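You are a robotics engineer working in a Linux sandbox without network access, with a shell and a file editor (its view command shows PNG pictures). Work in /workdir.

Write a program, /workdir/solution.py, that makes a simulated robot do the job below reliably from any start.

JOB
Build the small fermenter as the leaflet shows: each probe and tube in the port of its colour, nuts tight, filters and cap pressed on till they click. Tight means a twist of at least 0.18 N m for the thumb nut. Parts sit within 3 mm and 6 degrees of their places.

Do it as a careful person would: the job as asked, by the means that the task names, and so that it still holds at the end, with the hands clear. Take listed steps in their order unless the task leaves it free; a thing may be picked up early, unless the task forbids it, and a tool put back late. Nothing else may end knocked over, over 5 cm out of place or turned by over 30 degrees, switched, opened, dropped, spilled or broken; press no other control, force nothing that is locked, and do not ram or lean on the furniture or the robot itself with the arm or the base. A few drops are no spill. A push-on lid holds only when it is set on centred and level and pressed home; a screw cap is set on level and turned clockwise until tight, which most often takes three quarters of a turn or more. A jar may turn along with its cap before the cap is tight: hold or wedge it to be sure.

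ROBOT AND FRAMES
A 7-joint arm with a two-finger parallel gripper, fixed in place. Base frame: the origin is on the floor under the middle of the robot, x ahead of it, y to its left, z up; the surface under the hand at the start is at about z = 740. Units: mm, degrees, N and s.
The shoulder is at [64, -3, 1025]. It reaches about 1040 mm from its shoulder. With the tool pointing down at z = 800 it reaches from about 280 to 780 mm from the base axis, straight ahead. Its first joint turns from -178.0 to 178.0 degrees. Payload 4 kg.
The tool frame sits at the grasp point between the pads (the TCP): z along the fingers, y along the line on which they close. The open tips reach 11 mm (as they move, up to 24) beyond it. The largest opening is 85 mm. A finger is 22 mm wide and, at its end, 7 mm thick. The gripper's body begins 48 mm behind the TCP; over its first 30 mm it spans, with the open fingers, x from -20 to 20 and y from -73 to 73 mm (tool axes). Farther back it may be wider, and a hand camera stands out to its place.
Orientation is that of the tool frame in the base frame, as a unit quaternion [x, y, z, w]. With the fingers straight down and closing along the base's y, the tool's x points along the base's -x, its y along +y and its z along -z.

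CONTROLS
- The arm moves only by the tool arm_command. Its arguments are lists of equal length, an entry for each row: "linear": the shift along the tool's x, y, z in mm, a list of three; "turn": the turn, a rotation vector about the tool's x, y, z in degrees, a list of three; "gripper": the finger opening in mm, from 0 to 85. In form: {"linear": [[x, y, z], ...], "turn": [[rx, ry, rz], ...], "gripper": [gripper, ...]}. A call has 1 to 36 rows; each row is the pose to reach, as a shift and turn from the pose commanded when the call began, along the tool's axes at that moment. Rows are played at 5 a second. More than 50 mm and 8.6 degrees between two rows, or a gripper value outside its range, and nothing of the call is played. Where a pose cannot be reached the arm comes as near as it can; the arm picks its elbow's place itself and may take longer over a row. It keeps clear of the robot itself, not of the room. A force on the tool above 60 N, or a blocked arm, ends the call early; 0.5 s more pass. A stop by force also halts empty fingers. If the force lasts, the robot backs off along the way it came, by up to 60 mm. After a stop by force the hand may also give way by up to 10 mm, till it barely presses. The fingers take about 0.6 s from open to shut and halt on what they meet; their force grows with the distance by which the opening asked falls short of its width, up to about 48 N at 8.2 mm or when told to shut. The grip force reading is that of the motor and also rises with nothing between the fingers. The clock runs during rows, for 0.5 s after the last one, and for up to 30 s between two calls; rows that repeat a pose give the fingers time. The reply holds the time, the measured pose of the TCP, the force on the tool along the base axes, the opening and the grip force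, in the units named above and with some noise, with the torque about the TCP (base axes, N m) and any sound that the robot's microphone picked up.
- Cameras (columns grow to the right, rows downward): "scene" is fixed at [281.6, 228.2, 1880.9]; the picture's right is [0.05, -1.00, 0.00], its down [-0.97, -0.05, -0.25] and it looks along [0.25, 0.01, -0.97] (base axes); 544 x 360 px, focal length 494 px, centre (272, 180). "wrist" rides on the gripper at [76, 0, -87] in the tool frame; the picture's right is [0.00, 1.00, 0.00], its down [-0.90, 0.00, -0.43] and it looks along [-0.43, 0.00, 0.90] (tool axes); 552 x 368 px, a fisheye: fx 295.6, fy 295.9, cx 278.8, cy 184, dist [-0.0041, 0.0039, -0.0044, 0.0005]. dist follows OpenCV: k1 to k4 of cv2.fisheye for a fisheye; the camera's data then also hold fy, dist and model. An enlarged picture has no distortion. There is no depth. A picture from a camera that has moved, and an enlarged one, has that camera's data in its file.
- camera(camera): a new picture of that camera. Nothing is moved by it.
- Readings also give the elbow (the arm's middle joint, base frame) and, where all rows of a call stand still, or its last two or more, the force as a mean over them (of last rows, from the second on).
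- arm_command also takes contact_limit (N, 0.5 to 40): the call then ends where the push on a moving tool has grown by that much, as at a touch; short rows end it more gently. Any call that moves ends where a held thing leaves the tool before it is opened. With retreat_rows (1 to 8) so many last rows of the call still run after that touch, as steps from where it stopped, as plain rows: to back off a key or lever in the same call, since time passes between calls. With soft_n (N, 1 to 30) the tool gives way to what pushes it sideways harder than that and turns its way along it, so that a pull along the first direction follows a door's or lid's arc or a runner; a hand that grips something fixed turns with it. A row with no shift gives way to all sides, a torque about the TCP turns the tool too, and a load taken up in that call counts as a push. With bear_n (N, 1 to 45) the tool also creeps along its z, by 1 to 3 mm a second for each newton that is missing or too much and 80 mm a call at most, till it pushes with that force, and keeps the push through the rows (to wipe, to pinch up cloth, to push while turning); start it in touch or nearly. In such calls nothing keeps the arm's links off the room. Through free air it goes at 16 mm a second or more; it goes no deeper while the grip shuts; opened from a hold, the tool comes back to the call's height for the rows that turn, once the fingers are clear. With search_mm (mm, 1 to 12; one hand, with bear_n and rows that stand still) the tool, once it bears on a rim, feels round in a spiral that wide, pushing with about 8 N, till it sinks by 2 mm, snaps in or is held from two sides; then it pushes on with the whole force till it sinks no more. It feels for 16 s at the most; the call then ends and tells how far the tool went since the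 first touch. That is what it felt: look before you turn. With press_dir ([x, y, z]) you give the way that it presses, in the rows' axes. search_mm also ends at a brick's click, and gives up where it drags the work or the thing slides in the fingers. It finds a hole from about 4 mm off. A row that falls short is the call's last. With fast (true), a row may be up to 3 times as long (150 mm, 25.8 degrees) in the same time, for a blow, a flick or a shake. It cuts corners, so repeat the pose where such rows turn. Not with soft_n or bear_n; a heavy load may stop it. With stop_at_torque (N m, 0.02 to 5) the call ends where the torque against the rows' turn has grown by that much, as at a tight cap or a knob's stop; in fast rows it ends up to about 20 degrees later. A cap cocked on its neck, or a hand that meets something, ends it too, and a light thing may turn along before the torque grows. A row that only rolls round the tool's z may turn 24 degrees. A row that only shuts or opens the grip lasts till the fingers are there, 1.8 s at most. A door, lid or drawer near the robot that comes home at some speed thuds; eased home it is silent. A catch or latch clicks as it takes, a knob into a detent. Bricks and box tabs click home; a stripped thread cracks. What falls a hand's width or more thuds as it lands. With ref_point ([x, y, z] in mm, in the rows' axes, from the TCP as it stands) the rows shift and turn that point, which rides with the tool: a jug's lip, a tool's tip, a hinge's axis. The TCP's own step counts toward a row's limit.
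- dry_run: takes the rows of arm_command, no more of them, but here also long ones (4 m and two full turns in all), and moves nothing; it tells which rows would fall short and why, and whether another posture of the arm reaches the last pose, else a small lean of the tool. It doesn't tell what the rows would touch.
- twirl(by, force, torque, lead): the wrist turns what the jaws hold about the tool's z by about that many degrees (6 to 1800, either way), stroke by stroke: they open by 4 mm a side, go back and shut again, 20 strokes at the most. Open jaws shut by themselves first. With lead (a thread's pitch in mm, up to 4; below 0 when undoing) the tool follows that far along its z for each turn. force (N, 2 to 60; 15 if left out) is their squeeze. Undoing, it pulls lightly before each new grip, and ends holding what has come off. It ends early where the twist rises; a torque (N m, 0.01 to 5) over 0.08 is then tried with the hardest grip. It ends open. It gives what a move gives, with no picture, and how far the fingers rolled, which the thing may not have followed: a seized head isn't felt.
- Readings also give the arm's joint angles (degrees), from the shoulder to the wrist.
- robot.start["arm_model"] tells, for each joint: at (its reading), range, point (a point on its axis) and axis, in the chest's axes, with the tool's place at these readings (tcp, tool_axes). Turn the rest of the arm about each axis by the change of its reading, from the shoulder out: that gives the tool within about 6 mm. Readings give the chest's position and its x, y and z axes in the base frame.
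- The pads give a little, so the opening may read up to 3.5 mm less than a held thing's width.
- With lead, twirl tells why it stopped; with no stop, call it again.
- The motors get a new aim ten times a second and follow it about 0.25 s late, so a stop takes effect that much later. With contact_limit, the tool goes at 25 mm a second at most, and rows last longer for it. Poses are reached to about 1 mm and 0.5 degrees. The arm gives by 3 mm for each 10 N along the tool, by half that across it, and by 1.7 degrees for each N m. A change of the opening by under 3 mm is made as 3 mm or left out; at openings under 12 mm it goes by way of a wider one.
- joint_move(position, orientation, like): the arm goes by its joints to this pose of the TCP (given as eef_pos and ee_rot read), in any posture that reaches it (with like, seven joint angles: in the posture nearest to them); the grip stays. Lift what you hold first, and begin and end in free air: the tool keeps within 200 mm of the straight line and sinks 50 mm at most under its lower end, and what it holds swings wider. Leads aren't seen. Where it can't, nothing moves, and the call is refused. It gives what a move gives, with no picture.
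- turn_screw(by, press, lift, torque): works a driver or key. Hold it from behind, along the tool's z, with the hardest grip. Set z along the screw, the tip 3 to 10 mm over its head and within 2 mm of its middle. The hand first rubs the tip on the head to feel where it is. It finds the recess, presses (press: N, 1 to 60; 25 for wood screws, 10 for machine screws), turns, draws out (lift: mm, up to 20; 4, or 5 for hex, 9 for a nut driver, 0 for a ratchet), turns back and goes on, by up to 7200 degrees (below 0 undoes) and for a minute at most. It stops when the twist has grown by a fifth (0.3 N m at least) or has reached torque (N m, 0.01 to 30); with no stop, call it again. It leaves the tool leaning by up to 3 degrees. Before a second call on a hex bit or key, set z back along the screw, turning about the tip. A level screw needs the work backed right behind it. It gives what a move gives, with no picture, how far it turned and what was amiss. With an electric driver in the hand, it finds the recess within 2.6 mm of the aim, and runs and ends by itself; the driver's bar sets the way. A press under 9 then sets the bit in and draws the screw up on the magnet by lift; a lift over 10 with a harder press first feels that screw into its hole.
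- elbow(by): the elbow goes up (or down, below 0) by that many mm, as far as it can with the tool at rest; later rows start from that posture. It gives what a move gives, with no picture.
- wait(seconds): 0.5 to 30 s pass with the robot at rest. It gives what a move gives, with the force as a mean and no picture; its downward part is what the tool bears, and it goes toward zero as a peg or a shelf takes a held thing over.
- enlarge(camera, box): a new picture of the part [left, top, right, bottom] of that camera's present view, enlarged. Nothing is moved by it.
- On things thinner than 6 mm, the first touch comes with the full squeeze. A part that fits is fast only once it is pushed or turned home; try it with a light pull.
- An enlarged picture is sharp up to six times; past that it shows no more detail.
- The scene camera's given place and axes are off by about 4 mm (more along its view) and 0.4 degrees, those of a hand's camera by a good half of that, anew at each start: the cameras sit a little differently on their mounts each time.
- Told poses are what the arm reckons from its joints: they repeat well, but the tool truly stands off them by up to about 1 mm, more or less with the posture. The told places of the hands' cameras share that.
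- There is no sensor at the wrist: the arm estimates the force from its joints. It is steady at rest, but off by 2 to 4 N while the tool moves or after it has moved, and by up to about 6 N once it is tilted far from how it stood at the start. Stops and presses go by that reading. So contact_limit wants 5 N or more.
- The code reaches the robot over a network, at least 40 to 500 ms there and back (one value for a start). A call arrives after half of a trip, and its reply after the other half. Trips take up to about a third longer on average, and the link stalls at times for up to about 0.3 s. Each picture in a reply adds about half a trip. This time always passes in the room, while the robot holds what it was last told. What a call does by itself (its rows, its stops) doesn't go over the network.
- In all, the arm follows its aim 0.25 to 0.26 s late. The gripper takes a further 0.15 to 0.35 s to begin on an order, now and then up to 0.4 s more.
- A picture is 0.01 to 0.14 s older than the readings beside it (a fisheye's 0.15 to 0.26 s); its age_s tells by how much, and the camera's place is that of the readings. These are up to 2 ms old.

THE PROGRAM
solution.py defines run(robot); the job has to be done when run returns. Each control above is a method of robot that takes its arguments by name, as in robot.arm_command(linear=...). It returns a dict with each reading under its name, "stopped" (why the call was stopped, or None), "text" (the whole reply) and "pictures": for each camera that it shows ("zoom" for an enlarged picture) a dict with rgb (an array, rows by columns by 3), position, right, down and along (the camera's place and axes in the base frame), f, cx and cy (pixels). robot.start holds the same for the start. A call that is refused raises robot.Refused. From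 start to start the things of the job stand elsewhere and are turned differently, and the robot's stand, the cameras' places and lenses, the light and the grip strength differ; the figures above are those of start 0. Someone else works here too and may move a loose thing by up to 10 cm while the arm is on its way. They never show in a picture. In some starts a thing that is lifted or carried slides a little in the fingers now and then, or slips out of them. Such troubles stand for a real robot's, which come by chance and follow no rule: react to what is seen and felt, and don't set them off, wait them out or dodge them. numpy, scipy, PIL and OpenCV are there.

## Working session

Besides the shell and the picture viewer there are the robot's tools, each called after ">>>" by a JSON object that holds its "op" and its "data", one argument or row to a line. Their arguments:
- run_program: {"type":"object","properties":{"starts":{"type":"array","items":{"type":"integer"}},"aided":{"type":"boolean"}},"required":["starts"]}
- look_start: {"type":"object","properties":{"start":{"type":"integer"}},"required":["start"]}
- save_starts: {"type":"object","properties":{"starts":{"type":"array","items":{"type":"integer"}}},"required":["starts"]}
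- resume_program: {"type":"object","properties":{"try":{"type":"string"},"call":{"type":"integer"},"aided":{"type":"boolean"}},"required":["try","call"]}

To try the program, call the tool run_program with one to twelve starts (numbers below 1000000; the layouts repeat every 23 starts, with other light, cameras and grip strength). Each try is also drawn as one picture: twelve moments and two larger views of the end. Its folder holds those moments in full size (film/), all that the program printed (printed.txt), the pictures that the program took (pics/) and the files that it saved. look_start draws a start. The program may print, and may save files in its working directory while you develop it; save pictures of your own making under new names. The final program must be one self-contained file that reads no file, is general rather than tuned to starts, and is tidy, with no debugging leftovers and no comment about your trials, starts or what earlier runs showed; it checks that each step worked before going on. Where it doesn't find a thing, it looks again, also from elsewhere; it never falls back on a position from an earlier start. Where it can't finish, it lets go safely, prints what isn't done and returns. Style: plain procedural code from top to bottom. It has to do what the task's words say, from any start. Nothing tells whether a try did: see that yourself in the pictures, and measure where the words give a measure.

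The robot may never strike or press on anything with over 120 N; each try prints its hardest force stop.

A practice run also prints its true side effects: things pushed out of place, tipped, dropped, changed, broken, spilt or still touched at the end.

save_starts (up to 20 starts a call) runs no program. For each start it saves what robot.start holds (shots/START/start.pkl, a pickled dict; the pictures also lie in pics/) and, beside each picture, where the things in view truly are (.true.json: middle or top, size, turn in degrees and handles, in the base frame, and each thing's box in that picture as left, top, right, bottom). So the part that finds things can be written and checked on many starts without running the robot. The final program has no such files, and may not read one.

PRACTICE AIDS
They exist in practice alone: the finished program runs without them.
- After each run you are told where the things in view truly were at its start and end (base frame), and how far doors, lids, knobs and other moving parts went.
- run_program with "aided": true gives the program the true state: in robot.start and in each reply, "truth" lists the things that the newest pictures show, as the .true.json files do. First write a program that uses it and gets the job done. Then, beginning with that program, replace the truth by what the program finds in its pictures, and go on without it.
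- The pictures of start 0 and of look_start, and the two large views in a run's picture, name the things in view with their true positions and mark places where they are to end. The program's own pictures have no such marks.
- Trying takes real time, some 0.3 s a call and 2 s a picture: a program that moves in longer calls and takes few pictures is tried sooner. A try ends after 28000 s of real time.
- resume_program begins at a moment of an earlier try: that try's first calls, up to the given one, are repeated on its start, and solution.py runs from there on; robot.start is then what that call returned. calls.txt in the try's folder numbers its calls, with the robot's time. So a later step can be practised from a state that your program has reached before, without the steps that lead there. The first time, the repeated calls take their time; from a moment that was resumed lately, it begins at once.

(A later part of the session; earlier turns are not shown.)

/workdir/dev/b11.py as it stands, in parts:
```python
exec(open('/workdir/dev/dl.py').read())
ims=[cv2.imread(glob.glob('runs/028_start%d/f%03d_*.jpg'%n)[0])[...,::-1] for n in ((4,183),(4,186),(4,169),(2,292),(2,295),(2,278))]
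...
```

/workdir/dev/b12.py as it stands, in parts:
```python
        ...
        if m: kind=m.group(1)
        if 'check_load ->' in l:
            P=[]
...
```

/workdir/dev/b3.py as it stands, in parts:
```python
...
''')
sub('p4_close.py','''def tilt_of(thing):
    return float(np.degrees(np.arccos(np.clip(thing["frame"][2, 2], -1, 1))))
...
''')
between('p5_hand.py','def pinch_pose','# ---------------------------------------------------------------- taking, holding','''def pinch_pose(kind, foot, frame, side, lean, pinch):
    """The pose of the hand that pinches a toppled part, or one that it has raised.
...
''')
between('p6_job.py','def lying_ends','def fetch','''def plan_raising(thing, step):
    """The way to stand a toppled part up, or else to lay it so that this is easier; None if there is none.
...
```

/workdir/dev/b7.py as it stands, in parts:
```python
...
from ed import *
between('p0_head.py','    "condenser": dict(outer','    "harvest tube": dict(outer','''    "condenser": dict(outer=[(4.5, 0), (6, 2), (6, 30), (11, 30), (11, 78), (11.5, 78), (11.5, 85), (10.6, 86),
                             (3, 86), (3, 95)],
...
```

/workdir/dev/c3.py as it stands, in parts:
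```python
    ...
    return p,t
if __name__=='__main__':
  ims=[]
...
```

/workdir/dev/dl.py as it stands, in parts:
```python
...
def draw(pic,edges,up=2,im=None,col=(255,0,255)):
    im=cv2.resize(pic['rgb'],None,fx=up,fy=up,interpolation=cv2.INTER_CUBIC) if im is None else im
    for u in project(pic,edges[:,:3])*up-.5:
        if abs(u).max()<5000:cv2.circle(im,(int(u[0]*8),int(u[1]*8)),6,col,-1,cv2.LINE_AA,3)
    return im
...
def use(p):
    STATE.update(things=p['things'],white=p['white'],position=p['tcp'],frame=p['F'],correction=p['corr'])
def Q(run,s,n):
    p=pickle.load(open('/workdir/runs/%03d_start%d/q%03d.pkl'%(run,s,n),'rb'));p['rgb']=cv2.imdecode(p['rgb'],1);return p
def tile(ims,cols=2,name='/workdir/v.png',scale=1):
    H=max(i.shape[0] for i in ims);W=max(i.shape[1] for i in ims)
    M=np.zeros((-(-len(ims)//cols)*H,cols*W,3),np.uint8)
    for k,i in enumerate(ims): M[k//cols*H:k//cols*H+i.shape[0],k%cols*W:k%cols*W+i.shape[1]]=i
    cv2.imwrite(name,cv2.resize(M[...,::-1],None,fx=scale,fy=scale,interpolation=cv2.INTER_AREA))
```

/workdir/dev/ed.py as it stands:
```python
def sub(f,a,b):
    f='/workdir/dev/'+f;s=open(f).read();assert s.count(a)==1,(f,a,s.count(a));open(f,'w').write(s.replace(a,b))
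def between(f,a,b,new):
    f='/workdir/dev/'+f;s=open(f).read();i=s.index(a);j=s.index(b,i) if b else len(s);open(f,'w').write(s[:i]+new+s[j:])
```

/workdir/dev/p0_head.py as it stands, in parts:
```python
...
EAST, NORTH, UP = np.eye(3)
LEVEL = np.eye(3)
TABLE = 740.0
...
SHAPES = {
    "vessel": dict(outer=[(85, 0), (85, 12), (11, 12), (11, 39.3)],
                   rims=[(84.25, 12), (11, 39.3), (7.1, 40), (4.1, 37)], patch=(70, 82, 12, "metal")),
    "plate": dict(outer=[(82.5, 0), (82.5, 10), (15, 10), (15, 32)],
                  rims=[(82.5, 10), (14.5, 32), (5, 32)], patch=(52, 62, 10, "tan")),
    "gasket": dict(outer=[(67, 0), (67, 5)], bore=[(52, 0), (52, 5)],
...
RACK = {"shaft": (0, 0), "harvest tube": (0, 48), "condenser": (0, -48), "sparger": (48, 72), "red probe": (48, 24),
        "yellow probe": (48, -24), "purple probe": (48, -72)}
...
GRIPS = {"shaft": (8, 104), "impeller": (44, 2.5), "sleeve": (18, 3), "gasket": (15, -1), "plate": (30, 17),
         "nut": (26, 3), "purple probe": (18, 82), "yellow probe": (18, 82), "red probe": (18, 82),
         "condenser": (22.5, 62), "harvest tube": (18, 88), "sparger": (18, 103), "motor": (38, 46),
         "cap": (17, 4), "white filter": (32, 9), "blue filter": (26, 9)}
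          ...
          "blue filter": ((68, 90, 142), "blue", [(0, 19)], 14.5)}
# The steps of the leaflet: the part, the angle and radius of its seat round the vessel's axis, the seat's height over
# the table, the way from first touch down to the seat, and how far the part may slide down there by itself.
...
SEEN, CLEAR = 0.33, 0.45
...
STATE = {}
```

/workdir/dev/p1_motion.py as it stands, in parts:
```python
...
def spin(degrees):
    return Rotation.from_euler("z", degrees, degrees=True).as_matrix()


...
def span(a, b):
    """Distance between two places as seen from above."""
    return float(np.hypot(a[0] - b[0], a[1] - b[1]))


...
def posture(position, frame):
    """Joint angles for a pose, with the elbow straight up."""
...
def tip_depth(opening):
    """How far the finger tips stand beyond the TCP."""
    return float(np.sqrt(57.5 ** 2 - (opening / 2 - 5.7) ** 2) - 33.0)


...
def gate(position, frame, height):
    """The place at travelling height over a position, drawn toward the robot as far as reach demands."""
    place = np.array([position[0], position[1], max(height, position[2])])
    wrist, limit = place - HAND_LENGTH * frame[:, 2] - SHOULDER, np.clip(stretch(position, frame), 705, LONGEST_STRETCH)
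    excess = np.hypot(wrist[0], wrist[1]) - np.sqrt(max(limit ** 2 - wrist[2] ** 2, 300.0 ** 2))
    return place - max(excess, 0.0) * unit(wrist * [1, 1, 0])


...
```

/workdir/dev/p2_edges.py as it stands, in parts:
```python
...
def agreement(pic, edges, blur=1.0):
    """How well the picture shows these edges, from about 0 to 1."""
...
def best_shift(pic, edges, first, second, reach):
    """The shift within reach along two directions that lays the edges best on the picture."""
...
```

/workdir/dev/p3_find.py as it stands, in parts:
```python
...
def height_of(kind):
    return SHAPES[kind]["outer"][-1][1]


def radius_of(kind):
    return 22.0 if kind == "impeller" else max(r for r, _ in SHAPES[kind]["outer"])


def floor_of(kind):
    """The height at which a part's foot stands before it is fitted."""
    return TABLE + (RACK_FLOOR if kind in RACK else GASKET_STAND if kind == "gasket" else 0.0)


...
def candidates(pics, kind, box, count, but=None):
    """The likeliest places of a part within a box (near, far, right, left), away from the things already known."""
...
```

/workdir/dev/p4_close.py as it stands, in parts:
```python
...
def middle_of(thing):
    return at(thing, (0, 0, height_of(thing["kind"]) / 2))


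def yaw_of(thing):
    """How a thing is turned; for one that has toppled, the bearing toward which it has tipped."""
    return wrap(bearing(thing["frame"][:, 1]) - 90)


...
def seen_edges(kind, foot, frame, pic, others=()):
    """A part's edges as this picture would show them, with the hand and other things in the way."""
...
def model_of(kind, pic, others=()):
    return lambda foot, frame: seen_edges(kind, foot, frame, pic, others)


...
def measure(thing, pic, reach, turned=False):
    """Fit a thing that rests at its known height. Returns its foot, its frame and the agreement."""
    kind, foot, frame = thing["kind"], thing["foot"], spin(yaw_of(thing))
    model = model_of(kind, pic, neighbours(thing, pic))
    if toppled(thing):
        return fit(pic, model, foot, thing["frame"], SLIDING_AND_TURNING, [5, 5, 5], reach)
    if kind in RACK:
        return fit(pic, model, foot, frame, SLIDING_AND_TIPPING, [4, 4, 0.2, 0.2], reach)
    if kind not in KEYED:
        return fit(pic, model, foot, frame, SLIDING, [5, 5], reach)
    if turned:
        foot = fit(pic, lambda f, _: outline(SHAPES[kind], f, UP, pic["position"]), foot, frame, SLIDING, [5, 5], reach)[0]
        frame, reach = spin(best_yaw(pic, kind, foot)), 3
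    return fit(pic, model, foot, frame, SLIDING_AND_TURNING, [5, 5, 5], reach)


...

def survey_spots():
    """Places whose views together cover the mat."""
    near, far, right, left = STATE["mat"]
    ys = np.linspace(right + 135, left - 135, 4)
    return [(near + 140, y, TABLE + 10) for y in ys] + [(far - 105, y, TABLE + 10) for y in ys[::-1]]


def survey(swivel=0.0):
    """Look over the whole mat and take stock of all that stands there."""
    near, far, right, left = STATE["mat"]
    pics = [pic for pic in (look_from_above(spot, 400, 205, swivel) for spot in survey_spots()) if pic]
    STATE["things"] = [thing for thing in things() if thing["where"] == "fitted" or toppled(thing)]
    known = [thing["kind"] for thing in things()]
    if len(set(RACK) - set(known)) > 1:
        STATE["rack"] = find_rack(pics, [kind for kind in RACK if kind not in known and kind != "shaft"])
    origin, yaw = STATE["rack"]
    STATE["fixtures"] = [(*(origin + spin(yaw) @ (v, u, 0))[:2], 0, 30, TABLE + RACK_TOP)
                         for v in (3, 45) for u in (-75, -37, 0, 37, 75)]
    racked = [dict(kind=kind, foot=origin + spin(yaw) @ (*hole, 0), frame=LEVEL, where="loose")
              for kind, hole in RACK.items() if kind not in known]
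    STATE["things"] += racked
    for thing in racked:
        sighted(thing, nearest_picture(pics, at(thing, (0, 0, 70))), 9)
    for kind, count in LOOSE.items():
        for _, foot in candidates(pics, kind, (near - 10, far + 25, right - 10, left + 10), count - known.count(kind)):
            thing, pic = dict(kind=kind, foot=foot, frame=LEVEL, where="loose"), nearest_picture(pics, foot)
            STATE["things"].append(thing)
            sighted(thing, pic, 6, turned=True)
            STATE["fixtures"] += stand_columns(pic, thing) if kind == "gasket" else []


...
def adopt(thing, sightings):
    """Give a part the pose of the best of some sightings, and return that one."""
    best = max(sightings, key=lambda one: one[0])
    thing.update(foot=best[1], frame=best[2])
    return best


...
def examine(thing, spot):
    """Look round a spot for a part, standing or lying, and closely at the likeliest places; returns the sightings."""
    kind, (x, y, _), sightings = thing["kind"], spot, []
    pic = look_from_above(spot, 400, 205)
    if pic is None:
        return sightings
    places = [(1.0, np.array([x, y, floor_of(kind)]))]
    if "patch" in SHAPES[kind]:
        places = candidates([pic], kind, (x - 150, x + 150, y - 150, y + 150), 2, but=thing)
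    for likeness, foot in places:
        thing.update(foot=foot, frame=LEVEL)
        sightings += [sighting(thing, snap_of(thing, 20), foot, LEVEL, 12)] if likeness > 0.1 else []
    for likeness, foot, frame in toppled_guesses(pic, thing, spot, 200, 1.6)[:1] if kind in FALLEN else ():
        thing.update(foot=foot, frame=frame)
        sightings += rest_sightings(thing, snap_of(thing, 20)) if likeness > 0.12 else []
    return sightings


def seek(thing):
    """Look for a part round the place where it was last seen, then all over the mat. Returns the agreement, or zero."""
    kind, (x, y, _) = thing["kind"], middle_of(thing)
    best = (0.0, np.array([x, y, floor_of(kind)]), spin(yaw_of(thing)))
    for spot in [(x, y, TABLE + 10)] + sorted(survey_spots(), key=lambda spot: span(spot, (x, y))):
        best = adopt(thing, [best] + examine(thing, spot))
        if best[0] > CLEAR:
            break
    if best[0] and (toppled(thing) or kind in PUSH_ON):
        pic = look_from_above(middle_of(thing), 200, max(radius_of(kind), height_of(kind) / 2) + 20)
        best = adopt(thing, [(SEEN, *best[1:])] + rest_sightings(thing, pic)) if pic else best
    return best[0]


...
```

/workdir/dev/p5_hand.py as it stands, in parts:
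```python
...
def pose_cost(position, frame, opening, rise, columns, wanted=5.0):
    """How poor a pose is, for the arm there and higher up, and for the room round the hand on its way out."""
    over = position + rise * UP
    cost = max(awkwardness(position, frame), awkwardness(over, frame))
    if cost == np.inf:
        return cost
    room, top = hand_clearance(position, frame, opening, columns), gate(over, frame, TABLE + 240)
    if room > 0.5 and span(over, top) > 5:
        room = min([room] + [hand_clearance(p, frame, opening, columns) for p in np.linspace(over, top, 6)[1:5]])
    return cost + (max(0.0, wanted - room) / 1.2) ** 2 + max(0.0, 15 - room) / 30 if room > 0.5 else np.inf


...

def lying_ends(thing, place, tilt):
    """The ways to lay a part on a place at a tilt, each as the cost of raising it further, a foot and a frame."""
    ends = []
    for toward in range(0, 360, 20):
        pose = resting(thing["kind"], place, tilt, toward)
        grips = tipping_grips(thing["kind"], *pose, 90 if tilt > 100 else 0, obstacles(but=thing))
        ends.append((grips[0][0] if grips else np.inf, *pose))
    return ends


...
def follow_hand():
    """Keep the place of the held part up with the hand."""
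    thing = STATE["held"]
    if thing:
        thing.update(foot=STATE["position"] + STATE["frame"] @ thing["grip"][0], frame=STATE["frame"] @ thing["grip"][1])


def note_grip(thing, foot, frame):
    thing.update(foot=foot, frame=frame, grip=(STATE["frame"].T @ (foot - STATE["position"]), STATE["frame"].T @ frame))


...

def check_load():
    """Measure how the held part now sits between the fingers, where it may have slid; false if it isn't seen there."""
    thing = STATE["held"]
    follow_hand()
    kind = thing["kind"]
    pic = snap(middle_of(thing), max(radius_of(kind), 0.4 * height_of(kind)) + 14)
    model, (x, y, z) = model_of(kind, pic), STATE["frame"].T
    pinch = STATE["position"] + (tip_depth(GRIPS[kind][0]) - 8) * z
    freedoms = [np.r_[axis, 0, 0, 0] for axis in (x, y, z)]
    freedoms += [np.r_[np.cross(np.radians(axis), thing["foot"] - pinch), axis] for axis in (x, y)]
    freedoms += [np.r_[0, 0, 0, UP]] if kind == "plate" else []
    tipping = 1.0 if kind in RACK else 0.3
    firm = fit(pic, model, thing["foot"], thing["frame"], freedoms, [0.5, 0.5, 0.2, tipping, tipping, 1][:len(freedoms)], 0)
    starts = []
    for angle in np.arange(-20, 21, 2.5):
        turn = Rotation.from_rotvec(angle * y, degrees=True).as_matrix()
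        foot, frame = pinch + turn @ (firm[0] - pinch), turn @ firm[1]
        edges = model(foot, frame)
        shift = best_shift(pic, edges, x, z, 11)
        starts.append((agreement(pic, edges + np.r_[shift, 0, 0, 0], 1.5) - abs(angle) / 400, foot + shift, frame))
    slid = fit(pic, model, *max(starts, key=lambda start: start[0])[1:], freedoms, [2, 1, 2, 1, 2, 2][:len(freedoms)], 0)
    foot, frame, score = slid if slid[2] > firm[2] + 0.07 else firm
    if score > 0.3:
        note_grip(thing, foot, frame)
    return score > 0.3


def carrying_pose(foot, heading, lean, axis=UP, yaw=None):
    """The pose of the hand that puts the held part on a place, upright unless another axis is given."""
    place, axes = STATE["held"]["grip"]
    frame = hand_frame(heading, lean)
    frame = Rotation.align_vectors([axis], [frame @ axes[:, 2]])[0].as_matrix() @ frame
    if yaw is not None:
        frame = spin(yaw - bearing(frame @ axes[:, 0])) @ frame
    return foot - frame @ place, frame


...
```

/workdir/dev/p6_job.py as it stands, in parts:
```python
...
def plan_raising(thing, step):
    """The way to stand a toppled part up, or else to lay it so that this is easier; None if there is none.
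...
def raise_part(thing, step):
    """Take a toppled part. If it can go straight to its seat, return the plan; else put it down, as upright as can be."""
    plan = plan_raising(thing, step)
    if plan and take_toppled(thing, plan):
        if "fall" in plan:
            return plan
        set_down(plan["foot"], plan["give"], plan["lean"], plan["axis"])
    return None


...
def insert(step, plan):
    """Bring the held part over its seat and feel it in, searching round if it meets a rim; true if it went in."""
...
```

View /workdir/v.png

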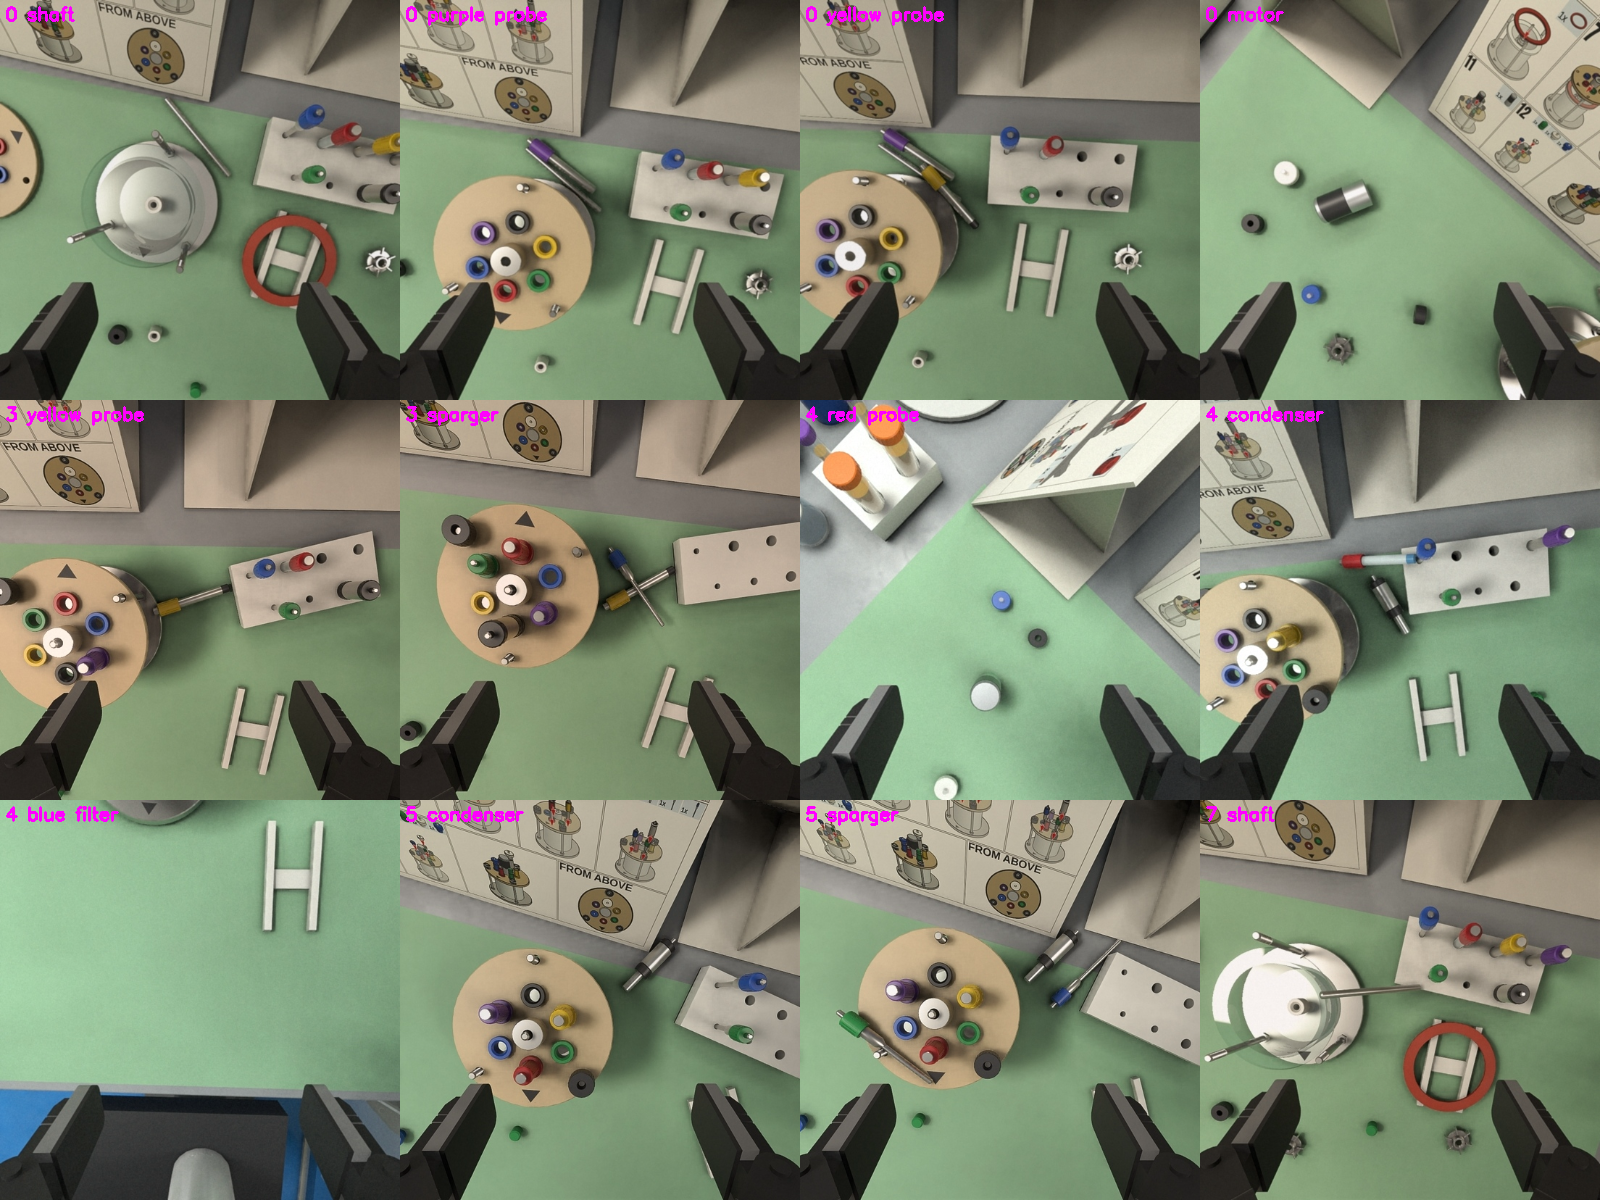

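```bash
cd /workdir; cat > dev/e1.py <<'E'
import sys;sys.path.insert(0,'dev')
from ed import *
sub('p0_head.py','''# The steps of the leaflet:''','''EITHER_WAY_UP = ("shaft", "sleeve", "nut")
# The steps of the leaflet:''')
sub('p4_close.py','''def survey_spots():''','''def hole_of(kind):
    origin, yaw = STATE["rack"]
    return origin + spin(yaw) @ (*RACK[kind], 0)


def survey_spots():''')
sub('p4_close.py','''    racked = [dict(kind=kind, foot=origin + spin(yaw) @ (*hole, 0), frame=LEVEL, where="loose")
              for kind, hole in RACK.items() if kind not in known]
''','''    racked = [dict(kind=kind, foot=hole_of(kind), frame=LEVEL, where="loose") for kind in RACK if kind not in known]
''')
sub('p4_close.py','''    places = [(1.0, np.array([x, y, floor_of(kind)]))]
    if "patch" in SHAPES[kind]:
        places = candidates(''','''    if kind in RACK:
        places = [(1.0, hole_of(kind))] if span(hole_of(kind), spot) < 150 else []
    else:
        places = candidates(''')
sub('p4_close.py','''[(SEEN, *best[1:])]''','''[(0.0, *best[1:])]''')
sub('p5_hand.py','''    if cost == np.inf:
        return cost
''','''    if cost == np.inf or posture(gate(over, frame, TABLE + 300), frame)[5] > 116:
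        return np.inf
''')
sub('p5_hand.py','''def lying_ends(thing, place, tilt):''','''def lying_ends(thing, place, tilt, bearings=range(0, 360, 20)):''')
sub('p5_hand.py','''    for toward in range(0, 360, 20):
''','''    for toward in bearings:
''')
sub('p6_job.py','''    plan = plan_raising(thing, step)
    if plan and take_toppled''','''    if thing["kind"] in EITHER_WAY_UP:
        ways = lying_ends(thing, middle_of(thing), 90, (yaw_of(thing), yaw_of(thing) + 180))
        adopt(thing, [(-cost, foot, frame) for cost, foot, frame in ways])
    plan = plan_raising(thing, step)
    if plan and take_toppled''')
between('p5_hand.py','def check_load():','def carrying_pose','''def slid_poses(pic, kind, foot, frame, pinch):
    """Rough poses that a part may have slid to between the fingers, each with its agreement with a picture."""
    (x, y, z), poses = STATE["frame"].T, []
    slides = [(angle * y, 0) for angle in np.arange(-20, 21, 2.5)]
    slides += [(angle * y, 16) for angle in np.arange(-10, 11, 2.5) if height_of(kind) - GRIPS[kind][1] > 20]
    slides += [(angle * frame[:, 2], 0) for angle in np.arange(-18, 19, 2.0) if kind == "plate"]
    for twist, sag in slides:
        turn = Rotation.from_rotvec(twist, degrees=True).as_matrix()
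        start = pinch + turn @ (foot - pinch) - sag * UP
        edges = seen_edges(kind, start, turn @ frame, pic)
        shift = best_shift(pic, edges, x, z, 11)
        score = agreement(pic, edges + np.r_[shift, 0, 0, 0], 1.5) - np.linalg.norm(twist) / 400
        poses.append((score, start + shift, turn @ frame))
    return poses


def check_load():
    """Measure how the held part now sits between the fingers, where it may have slid; false if it isn't seen there."""
    thing = STATE["held"]
    follow_hand()
    kind = thing["kind"]
    pic = snap(middle_of(thing), max(radius_of(kind), 0.4 * height_of(kind)) + 14)
    model, (x, y, z) = model_of(kind, pic), STATE["frame"].T
    pinch = STATE["position"] + (tip_depth(GRIPS[kind][0]) - 8) * z
    freedoms = [np.r_[axis, 0, 0, 0] for axis in (x, y, z)]
    freedoms += [np.r_[np.cross(np.radians(axis), thing["foot"] - pinch), axis] for axis in (x, y)]
    freedoms += [np.r_[0, 0, 0, UP]] if kind == "plate" else []
    tipping, count = 1.0 if kind in RACK else 0.3, len(freedoms)
    firm = fit(pic, model, thing["foot"], thing["frame"], freedoms, [0.5, 0.5, 0.2, tipping, tipping, 1][:count], 0)
    starts = sorted(slid_poses(pic, kind, *firm[:2], pinch), key=lambda start: -start[0])[:3]
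    slid = max((fit(pic, model, *start[1:], freedoms, [2, 1, 2, 1, 2, 2][:count], 0) for start in starts),
               key=lambda result: result[2])
    foot, frame, score = slid if slid[2] > firm[2] + 0.07 else firm
    if score > 0.3:
        note_grip(thing, foot, frame)
    return score > 0.3


''')
E
python dev/e1.py
cat > dev/c4.py <<'E'
# offline check_load over stored pictures
exec(open('/workdir/dev/dl.py').read())
import re,copy
_fit=fit;R=[]
def fit(*a,**k):
    r=_fit(*a,**k);R.append(r);return r
def one(run,s,n):
    global snap
    p=Q(run,s,n);use(p);t=[t for t in STATE['things'] if t['where']=='held'][0];STATE['held']=t
    snap=lambda *a:p;R.clear();f0=t['foot'].copy();F0=t['frame'].copy()
    ok=check_load();return p,t,ok,f0,F0
if __name__=='__main__':
  out=[]
  for f in sorted(glob.glob(sys.argv[1])):
    run,s=map(int,re.search(r'(\d+)_start(\d+)',f).groups())
    for l in open(f):
        if 'check_load ->' in l:
            n=int(l[1:].split()[0]);t0=time.time()
            p,t,ok,f0,F0=one(run,s,n)
            b=max(R[1:],key=lambda r:r[2]);d=b[0]-R[0][0];rv=Rotation.from_matrix(b[1]@R[0][1].T).as_rotvec(degrees=True)
            print(run,s,n,t['kind'].replace(' ','_'),'%.2f %.2f %.1f'%(R[0][2],b[2],np.linalg.norm(d)),d.round(1),rv.round(1),'%.1fs'%(time.time()-t0),flush=True)
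E
(python dev/c4.py 'runs/026_start*/log.txt' > /tmp/c4a.txt &  python dev/c4.py 'runs/02[48]_start*/log.txt' > /tmp/c4b.txt; wait); cat /tmp/c4[ab].txt | wc -l;  cat /tmp/c4[ab].txt | awk '$6>$5+0.035 || $5<0.35'
```

```text
553
26 10 79 shaft 0.60 0.65 6.5 [ 4.7  1.  -4.3] [ 1.6 -8.2  0. ] 1.2s
26 10 345 nut 0.39 0.60 0.7 [-0.5 -0.4 -0.3] [-3.2  2.6  0. ] 1.5s
26 10 372 nut 0.49 0.63 0.4 [-0.  -0.   0.4] [-2.   1.4 -0. ] 1.5s
26 12 73 shaft 0.55 0.59 4.1 [-0.8 -0.5 -4. ] [-0.4 -1.3 -0. ] 1.4s
26 12 104 impeller 0.34 0.37 4.5 [-3.6 -0.9 -2.6] [-0.9  0.1  0.3] 1.7s
26 12 475 nut 0.38 0.58 0.5 [-0.4 -0.1 -0.1] [0.1 3.  0.2] 1.6s
26 12 648 condenser 0.37 0.57 1.3 [0.7 0.4 1. ] [ 0.6 -1.2  0. ] 2.5s
26 13 94 impeller 0.34 0.38 4.1 [-3.2 -0.5 -2.5] [ 0.1  1.5 -0. ] 1.8s
26 13 136 impeller 0.38 0.42 3.0 [-2.1 -0.4 -2.2] [-0.3 -0.3  0. ] 1.8s
26 14 75 shaft 0.55 0.60 4.8 [-1.  -0.4 -4.7] [ 2.  -5.7 -0. ] 1.4s
26 14 112 impeller 0.32 0.36 3.8 [-2.9 -0.9 -2.3] [-0.1  1.  -0. ] 2.0s
26 14 143 sleeve 0.20 0.37 2.6 [ 0.1 -0.   2.6] [-0.7 -1.1 -0.1] 1.2s
26 15 93 impeller 0.34 0.39 2.5 [-2.2 -0.2 -1.2] [-1.3  0.9  0.2] 1.9s
26 15 604 red_probe 0.38 0.62 8.4 [ 1.   0.1 -8.3] [ 0.2 -1.2 -0.1] 2.4s
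26 16 94 impeller 0.33 0.37 3.8 [-2.9 -0.9 -2.3] [ 0.4 -0.5 -0. ] 1.9s
26 16 643 motor 0.42 0.50 9.8 [-9.7  1.   1.1] [ 0.8  8.  -0.5] 2.2s
26 16 649 motor 0.27 0.51 7.4 [-3.7  1.7 -6.2] [2.1 4.5 1. ] 2.3s
26 16 673 motor 0.15 0.54 5.7 [-3.1 -1.8 -4.5] [-1.1  5.2 -1.9] 2.3s
26 17 93 impeller 0.33 0.34 3.6 [-2.7 -1.  -2.2] [-0.2  1.  -0. ] 1.7s
26 3 73 shaft 0.57 0.62 3.8 [-0.8 -0.1 -3.7] [ 0.9 -6.4  0. ] 1.3s
26 3 94 impeller 0.41 0.45 4.0 [-2.7 -0.3 -2.9] [0.1 0.3 0. ] 1.9s
26 3 540 yellow_probe 0.62 0.68 2.0 [-0.6  0.3 -1.9] [-0.5 -0.5  0. ] 2.0s
26 4 98 impeller 0.34 0.38 4.2 [-3.3 -0.6 -2.6] [-0.4  1.2  0. ] 1.9s
26 7 409 nut 0.14 0.63 2.8 [ 0.5 -2.3  1.5] [2.9 2.  0.5] 1.4s
26 7 415 nut 0.48 0.54 2.7 [-1.3  2.3 -0.5] [9.1 5.1 1.2] 1.4s
26 7 439 nut 0.48 0.59 2.3 [-1.2  2.   0.3] [8.2 5.2 1.2] 1.4s
26 7 466 nut 0.60 0.66 1.4 [0.7 1.2 0.1] [ 5.1 -3.   0.4] 1.4s
26 7 671 condenser 0.40 0.60 1.1 [0.7 0.5 0.6] [ 0.9 -1.3  0. ] 2.3s
26 7 734 motor 0.43 0.56 12.2 [-12.    2.1  -0.8] [ 1.8 10.3 -0. ] 2.5s
26 7 740 motor 0.29 0.54 9.2 [-7.3  1.1 -5.6] [1.5 7.2 0.1] 2.4s
26 7 764 motor 0.22 0.60 11.7 [-10.6   0.8  -5. ] [ 1.6 11.9 -0.4] 2.5s
26 7 791 motor 0.29 0.43 4.2 [ 1.2  1.8 -3.7] [1.2 0.1 0.6] 2.4s
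26 7 824 motor 0.53 0.59 15.8 [-15.7  -0.    1.5] [-0. 13.  0.] 2.6s
26 7 830 motor 0.33 0.54 6.1 [-5.1 -0.1 -3.3] [ 0.1  4.9 -0.1] 2.5s
26 7 922 white_filter 0.28 0.63 1.0 [-0.8 -0.6  0.2] [-0.6 -0.2 -0.5] 1.8s
26 8 94 impeller 0.08 0.43 8.9 [-3.1 -0.1 -8.3] [-0.4  0.9  0. ] 2.0s
26 8 540 red_probe 0.60 0.64 1.4 [-0.3 -0.  -1.4] [-0.  -0.9  0. ] 2.5s
26 9 95 impeller 0.34 0.39 4.2 [-3.3 -0.  -2.6] [-0.2  1.5  0. ] 1.9s
26 9 137 impeller 0.39 0.43 3.3 [-2.2  0.  -2.5] [0.3 1.  0. ] 1.8s
26 9 499 purple_probe 0.64 0.68 1.3 [-0.3  0.  -1.2] [-0.  -0.7 -0. ] 2.2s
26 9 520 yellow_probe 0.65 0.70 1.5 [ 0.1  0.6 -1.4] [-0.6  0.1 -0. ] 2.3s
24 0 699 motor 0.46 0.56 14.0 [10.7 -8.7  2. ] [-7.2 -8.9  0.2] 2.4s
24 11 115 sleeve 0.19 0.36 1.9 [-0.5  0.5 -1.7] [ 1.5 -1.4  0.1] 1.2s
24 11 717 yellow_probe 0.52 0.56 2.4 [ 0.1  1.6 -1.8] [ 1.3 -0.1  0. ] 1.8s
24 2 603 yellow_probe 0.53 0.58 2.3 [-1.   0.5  2. ] [ 0.5  0.8 -0. ] 2.2s
24 2 624 red_probe 0.57 0.62 1.9 [ 0.3 -0.1  1.9] [-0.   0.2 -0. ] 2.2s
24 5 608 yellow_probe 0.57 0.61 1.7 [ 0.4 -0.6 -1.5] [0.6 0.3 0. ] 2.4s
24 6 73 shaft 0.57 0.64 15.4 [  3.    1.1 -15. ] [ 2.6 -7.3  0. ] 1.4s
24 6 766 white_filter 0.08 0.55 4.5 [ 0.4  0.2 -4.5] [-0.1  0.1  0. ] 1.7s
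28 0 221 nut 0.61 0.68 1.4 [-0.4  1.  -1. ] [-2.3 -1.5 -0. ] 1.1s
28 1 282 yellow_probe 0.66 0.70 1.6 [-0.6  0.1 -1.4] [-0.1 -0.6  0. ] 1.8s
28 1 306 red_probe 0.58 0.62 1.9 [ 0.6 -0.3 -1.8] [0.5 0.7 0. ] 1.9s
28 2 75 shaft 0.59 0.64 13.8 [  2.9   1.1 -13.5] [ 2.2 -6.   0. ] 0.9s
28 2 295 plate 0.42 0.79 0.1 [ 0.1 -0.  -0.1] [-0.1  0.2 -5.5] 0.9s
28 2 303 plate 0.38 0.78 1.2 [ 0.2 -0.2  1.1] [-0.7 -0.2 -5.2] 0.9s
28 2 567 harvest_tube 0.30 0.58 5.1 [-1.2 -1.  -4.9] [-0.6  0.7 -0. ] 1.9s
28 3 96 shaft 0.61 0.68 1.0 [ 0.  -0.3 -1. ] [-2.8 -4.   0.2] 0.8s
28 3 177 impeller 0.41 0.45 4.1 [-2.8 -0.3 -3. ] [0.2 0.5 0. ] 2.0s
28 3 219 impeller 0.42 0.46 3.4 [-2.1 -0.2 -2.7] [0.7 0.3 0.1] 2.0s
28 3 442 condenser 0.50 0.55 1.9 [-0.4  0.3 -1.8] [-0.4 -0.3  0. ] 2.2s
28 4 94 impeller 0.34 0.39 4.6 [-3.6 -0.6 -2.8] [-0.1  1.5 -0. ] 2.0s
28 4 136 impeller 0.39 0.44 3.3 [-2.3 -0.5 -2.3] [-0.8  0.7 -0. ] 2.0s
28 4 183 plate 0.39 0.70 0.1 [-0.1  0.  -0.1] [ 0.1  0.1 -5.4] 1.5s
28 4 186 plate 0.38 0.71 0.2 [0.  0.1 0.2] [ 0.   0.3 -6.1] 1.5s
28 4 194 plate 0.30 0.69 2.0 [-0.2  0.3  2. ] [ 0.3  0.6 -7.9] 1.4s
28 4 197 plate 0.40 0.69 0.7 [ 0.6 -0.1  0.4] [-0.1  0.1 -5.9] 1.3s
28 4 205 plate 0.64 0.69 1.1 [ 0.5 -0.3  0.8] [-0.1 -0.2 -0. ] 1.3s
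28 4 572 cap 0.25 0.28 2.5 [-1.  -1.6 -1.6] [-2.4  1.  -0.1] 0.9s
28 5 313 red_probe 0.60 0.65 3.3 [-0.2  0.2  3.3] [-0.2 -0.3  0.1] 1.7s
28 6 73 shaft 0.57 0.62 21.8 [ -3.3  -1.2 -21.5] [-0.4  1.1 -0. ] 1.1s
28 6 85 shaft 0.56 0.62 21.6 [ -1.7  -0.5 -21.6] [-0.2  0.9  0. ] 1.1s
28 6 89 shaft 0.56 0.60 21.9 [ -4.6  -1.6 -21.4] [-0.8  2.3 -0. ] 1.1s
28 6 97 shaft 0.58 0.64 23.4 [  1.4   0.5 -23.4] [ 0.3 -0.8  0. ] 1.1s
28 6 104 shaft 0.57 0.61 23.7 [  0.4   0.1 -23.7] [ 0.3 -0.7  0. ] 1.1s
28 6 115 shaft 0.51 0.57 17.8 [ -2.9   0.2 -17.6] [0.2 2.5 0. ] 1.2s
28 6 136 shaft 0.58 0.64 2.4 [-0.1 -0.1 -2.4] [ 1.9 -5.5 -0. ] 1.2s
28 6 188 sleeve 0.18 0.52 1.0 [-0.7  0.7 -0.4] [-0.1 -0.3  0.1] 0.8s
28 7 205 red_probe 0.59 0.64 2.4 [-0.7 -0.2 -2.3] [ 0.2 -0.7  0. ] 2.4s
28 7 380 cap 0.11 0.52 1.7 [-0.7 -0.5  1.4] [ 0.5 -0.1 -0.3] 1.1s
28 7 413 cap 0.25 0.24 0.1 [0.  0.1 0.1] [-0.  -0.1  0. ] 1.1s
28 7 456 white_filter 0.27 0.64 1.0 [-0.9 -0.2  0.1] [0.8 0.3 0.6] 1.8s
```

```bash
cd /workdir; grep motor /tmp/c4[ab].txt | cut -d: -f2; cat > dev/c5.py <<'E'
exec(open('/workdir/dev/c4.py').read().split("if __name__")[0])
ims=[]
for a in sys.argv[1:]:
    p,t,ok,f0,F0=one(*map(int,a.split(',')))
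    b=max(R[1:],key=lambda r:r[2])
    im=draw(p,seen_edges(t['kind'],R[0][0],R[0][1],p),1);im=draw(p,seen_edges(t['kind'],b[0],b[1],p),1,im,(0,255,255))
    ims+=[p['rgb'],im]
tile(ims,4)
E
python dev/c5.py 26,16,643 26,16,673 24,0,699 26,7,830 28,6,73 24,6,73; grep -n '"motor": dict' -A1 dev/bak/p0*
```

```text
26 10 732 motor 0.57 0.57 0.2 [-0.  -0.1 -0.2] [ 0.  -0.1 -0. ] 2.5s
26 12 722 motor 0.51 0.52 0.4 [-0.1  0.  -0.4] [ 0.  -0.1 -0. ] 2.6s
26 13 651 motor 0.50 0.51 5.3 [-3.7 -2.2 -3.2] [-1.5  2.7  0.3] 2.6s
26 14 696 motor 0.55 0.55 0.0 [0. 0. 0.] [ 0.  -0.   0.1] 2.7s
26 15 688 motor 0.53 0.53 0.2 [-0.   0.1 -0.2] [ 0.3 -0.1  0. ] 2.6s
26 16 643 motor 0.42 0.50 9.8 [-9.7  1.   1.1] [ 0.8  8.  -0.5] 2.2s
26 16 649 motor 0.27 0.51 7.4 [-3.7  1.7 -6.2] [2.1 4.5 1. ] 2.3s
26 16 673 motor 0.15 0.54 5.7 [-3.1 -1.8 -4.5] [-1.1  5.2 -1.9] 2.3s
26 17 646 motor 0.45 0.48 1.6 [-0.2  0.  -1.6] [ 0.2 -0.8  0. ] 3.0s
26 4 667 motor 0.51 0.52 0.9 [-0.2  0.1 -0.9] [ 0.1 -0.2  0. ] 3.1s
26 7 734 motor 0.43 0.56 12.2 [-12.    2.1  -0.8] [ 1.8 10.3 -0. ] 2.5s
26 7 740 motor 0.29 0.54 9.2 [-7.3  1.1 -5.6] [1.5 7.2 0.1] 2.4s
26 7 764 motor 0.22 0.60 11.7 [-10.6   0.8  -5. ] [ 1.6 11.9 -0.4] 2.5s
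26 7 791 motor 0.29 0.43 4.2 [ 1.2  1.8 -3.7] [1.2 0.1 0.6] 2.4s
26 7 824 motor 0.53 0.59 15.8 [-15.7  -0.    1.5] [-0. 13.  0.] 2.6s
26 7 830 motor 0.33 0.54 6.1 [-5.1 -0.1 -3.3] [ 0.1  4.9 -0.1] 2.5s
26 8 624 motor 0.57 0.58 0.2 [-0.1  0.  -0.2] [ 0.  -0.1  0. ] 2.9s
26 9 628 motor 0.51 0.51 0.1 [-0.   0.  -0.1] [-0. -0. -0.] 2.7s
24 0 699 motor 0.46 0.56 14.0 [10.7 -8.7  2. ] [-7.2 -8.9  0.2] 2.4s
24 1 723 motor 0.50 0.52 1.9 [-0.7 -0.3 -1.8] [-0.1 -0.5 -0. ] 2.9s
24 11 822 motor 0.52 0.52 0.1 [ 0.  -0.  -0.1] [-0. -0. -0.] 3.0s
24 2 708 motor 0.53 0.53 0.2 [-0.  -0.  -0.2] [-0.  -0.1 -0. ] 3.0s
24 5 713 motor 0.56 0.56 0.1 [-0.  -0.  -0.1] [-0.  -0.1  0. ] 2.8s
24 6 710 motor 0.56 0.57 16.1 [ -3.  -15.8   1. ] [-13.    2.4   0. ] 2.4s
28 1 420 motor 0.60 0.61 0.1 [ 0.  0. -0.] [-0.5  0.7  0.1] 2.3s
28 1 459 motor 0.58 0.58 0.1 [ 0.  -0.  -0.1] [-0.1 -0.   0. ] 2.1s
28 2 636 motor 0.62 0.62 0.0 [-0.  0. -0.] [-1.   1.7  0. ] 2.4s
28 2 687 motor 0.57 0.58 0.2 [-0.1 -0.1 -0.1] [ 0.2  0.3 -0. ] 2.9s
28 2 749 motor 0.57 0.57 0.0 [-0. -0.  0.] [-0. -0.  0.] 3.0s
28 2 773 motor 0.54 0.55 0.1 [ 0.  -0.  -0.1] [ 0. -0. -0.] 3.0s
28 3 538 motor 0.62 0.62 0.0 [ 0.  0. -0.] [-0.2  0.4  0. ] 2.9s
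28 3 567 motor 0.56 0.56 0.1 [-0.   0.1  0. ] [ 0. -0.  0.] 3.1s
28 3 591 motor 0.56 0.56 0.2 [-0.  -0.  -0.2] [ 0.  -0.1  0. ] 3.0s
28 4 499 motor 0.53 0.53 0.0 [-0.  0.  0.] [-0.1 -0.  -0. ] 3.0s
28 4 523 motor 0.56 0.56 0.2 [-0.   0.  -0.1] [-0. -0.  0.] 3.1s
28 5 465 motor 0.62 0.62 0.1 [0.1 0.  0.1] [ 0.3 -0.5  0.1] 2.6s
28 5 494 motor 0.57 0.57 0.0 [ 0.  0. -0.] [ 0. -0.  0.] 2.6s
28 5 518 motor 0.57 0.57 0.1 [-0.   0.  -0.1] [ 0.  -0.1  0. ] 2.5s
28 6 658 motor 0.59 0.59 0.1 [0.  0.  0.1] [ 0.  0. -0.] 3.0s
28 6 682 motor 0.58 0.58 0.1 [-0.   0.  -0.1] [ 0. -0.  0.] 3.0s
28 7 306 motor 0.52 0.52 6.4 [-5.2 -2.2 -3.2] [-1.7  3.8 -0.1] 2.8s
46:    "motor": dict(outer=[(19, 0), (19, 69.5), (16.5, 72)],
47-                  rims=[(16.5, 72), (19, 69.5), (19, 66.5), (19, 30), (19, 0)], patch=(0, 14, 72, "metal")),
```

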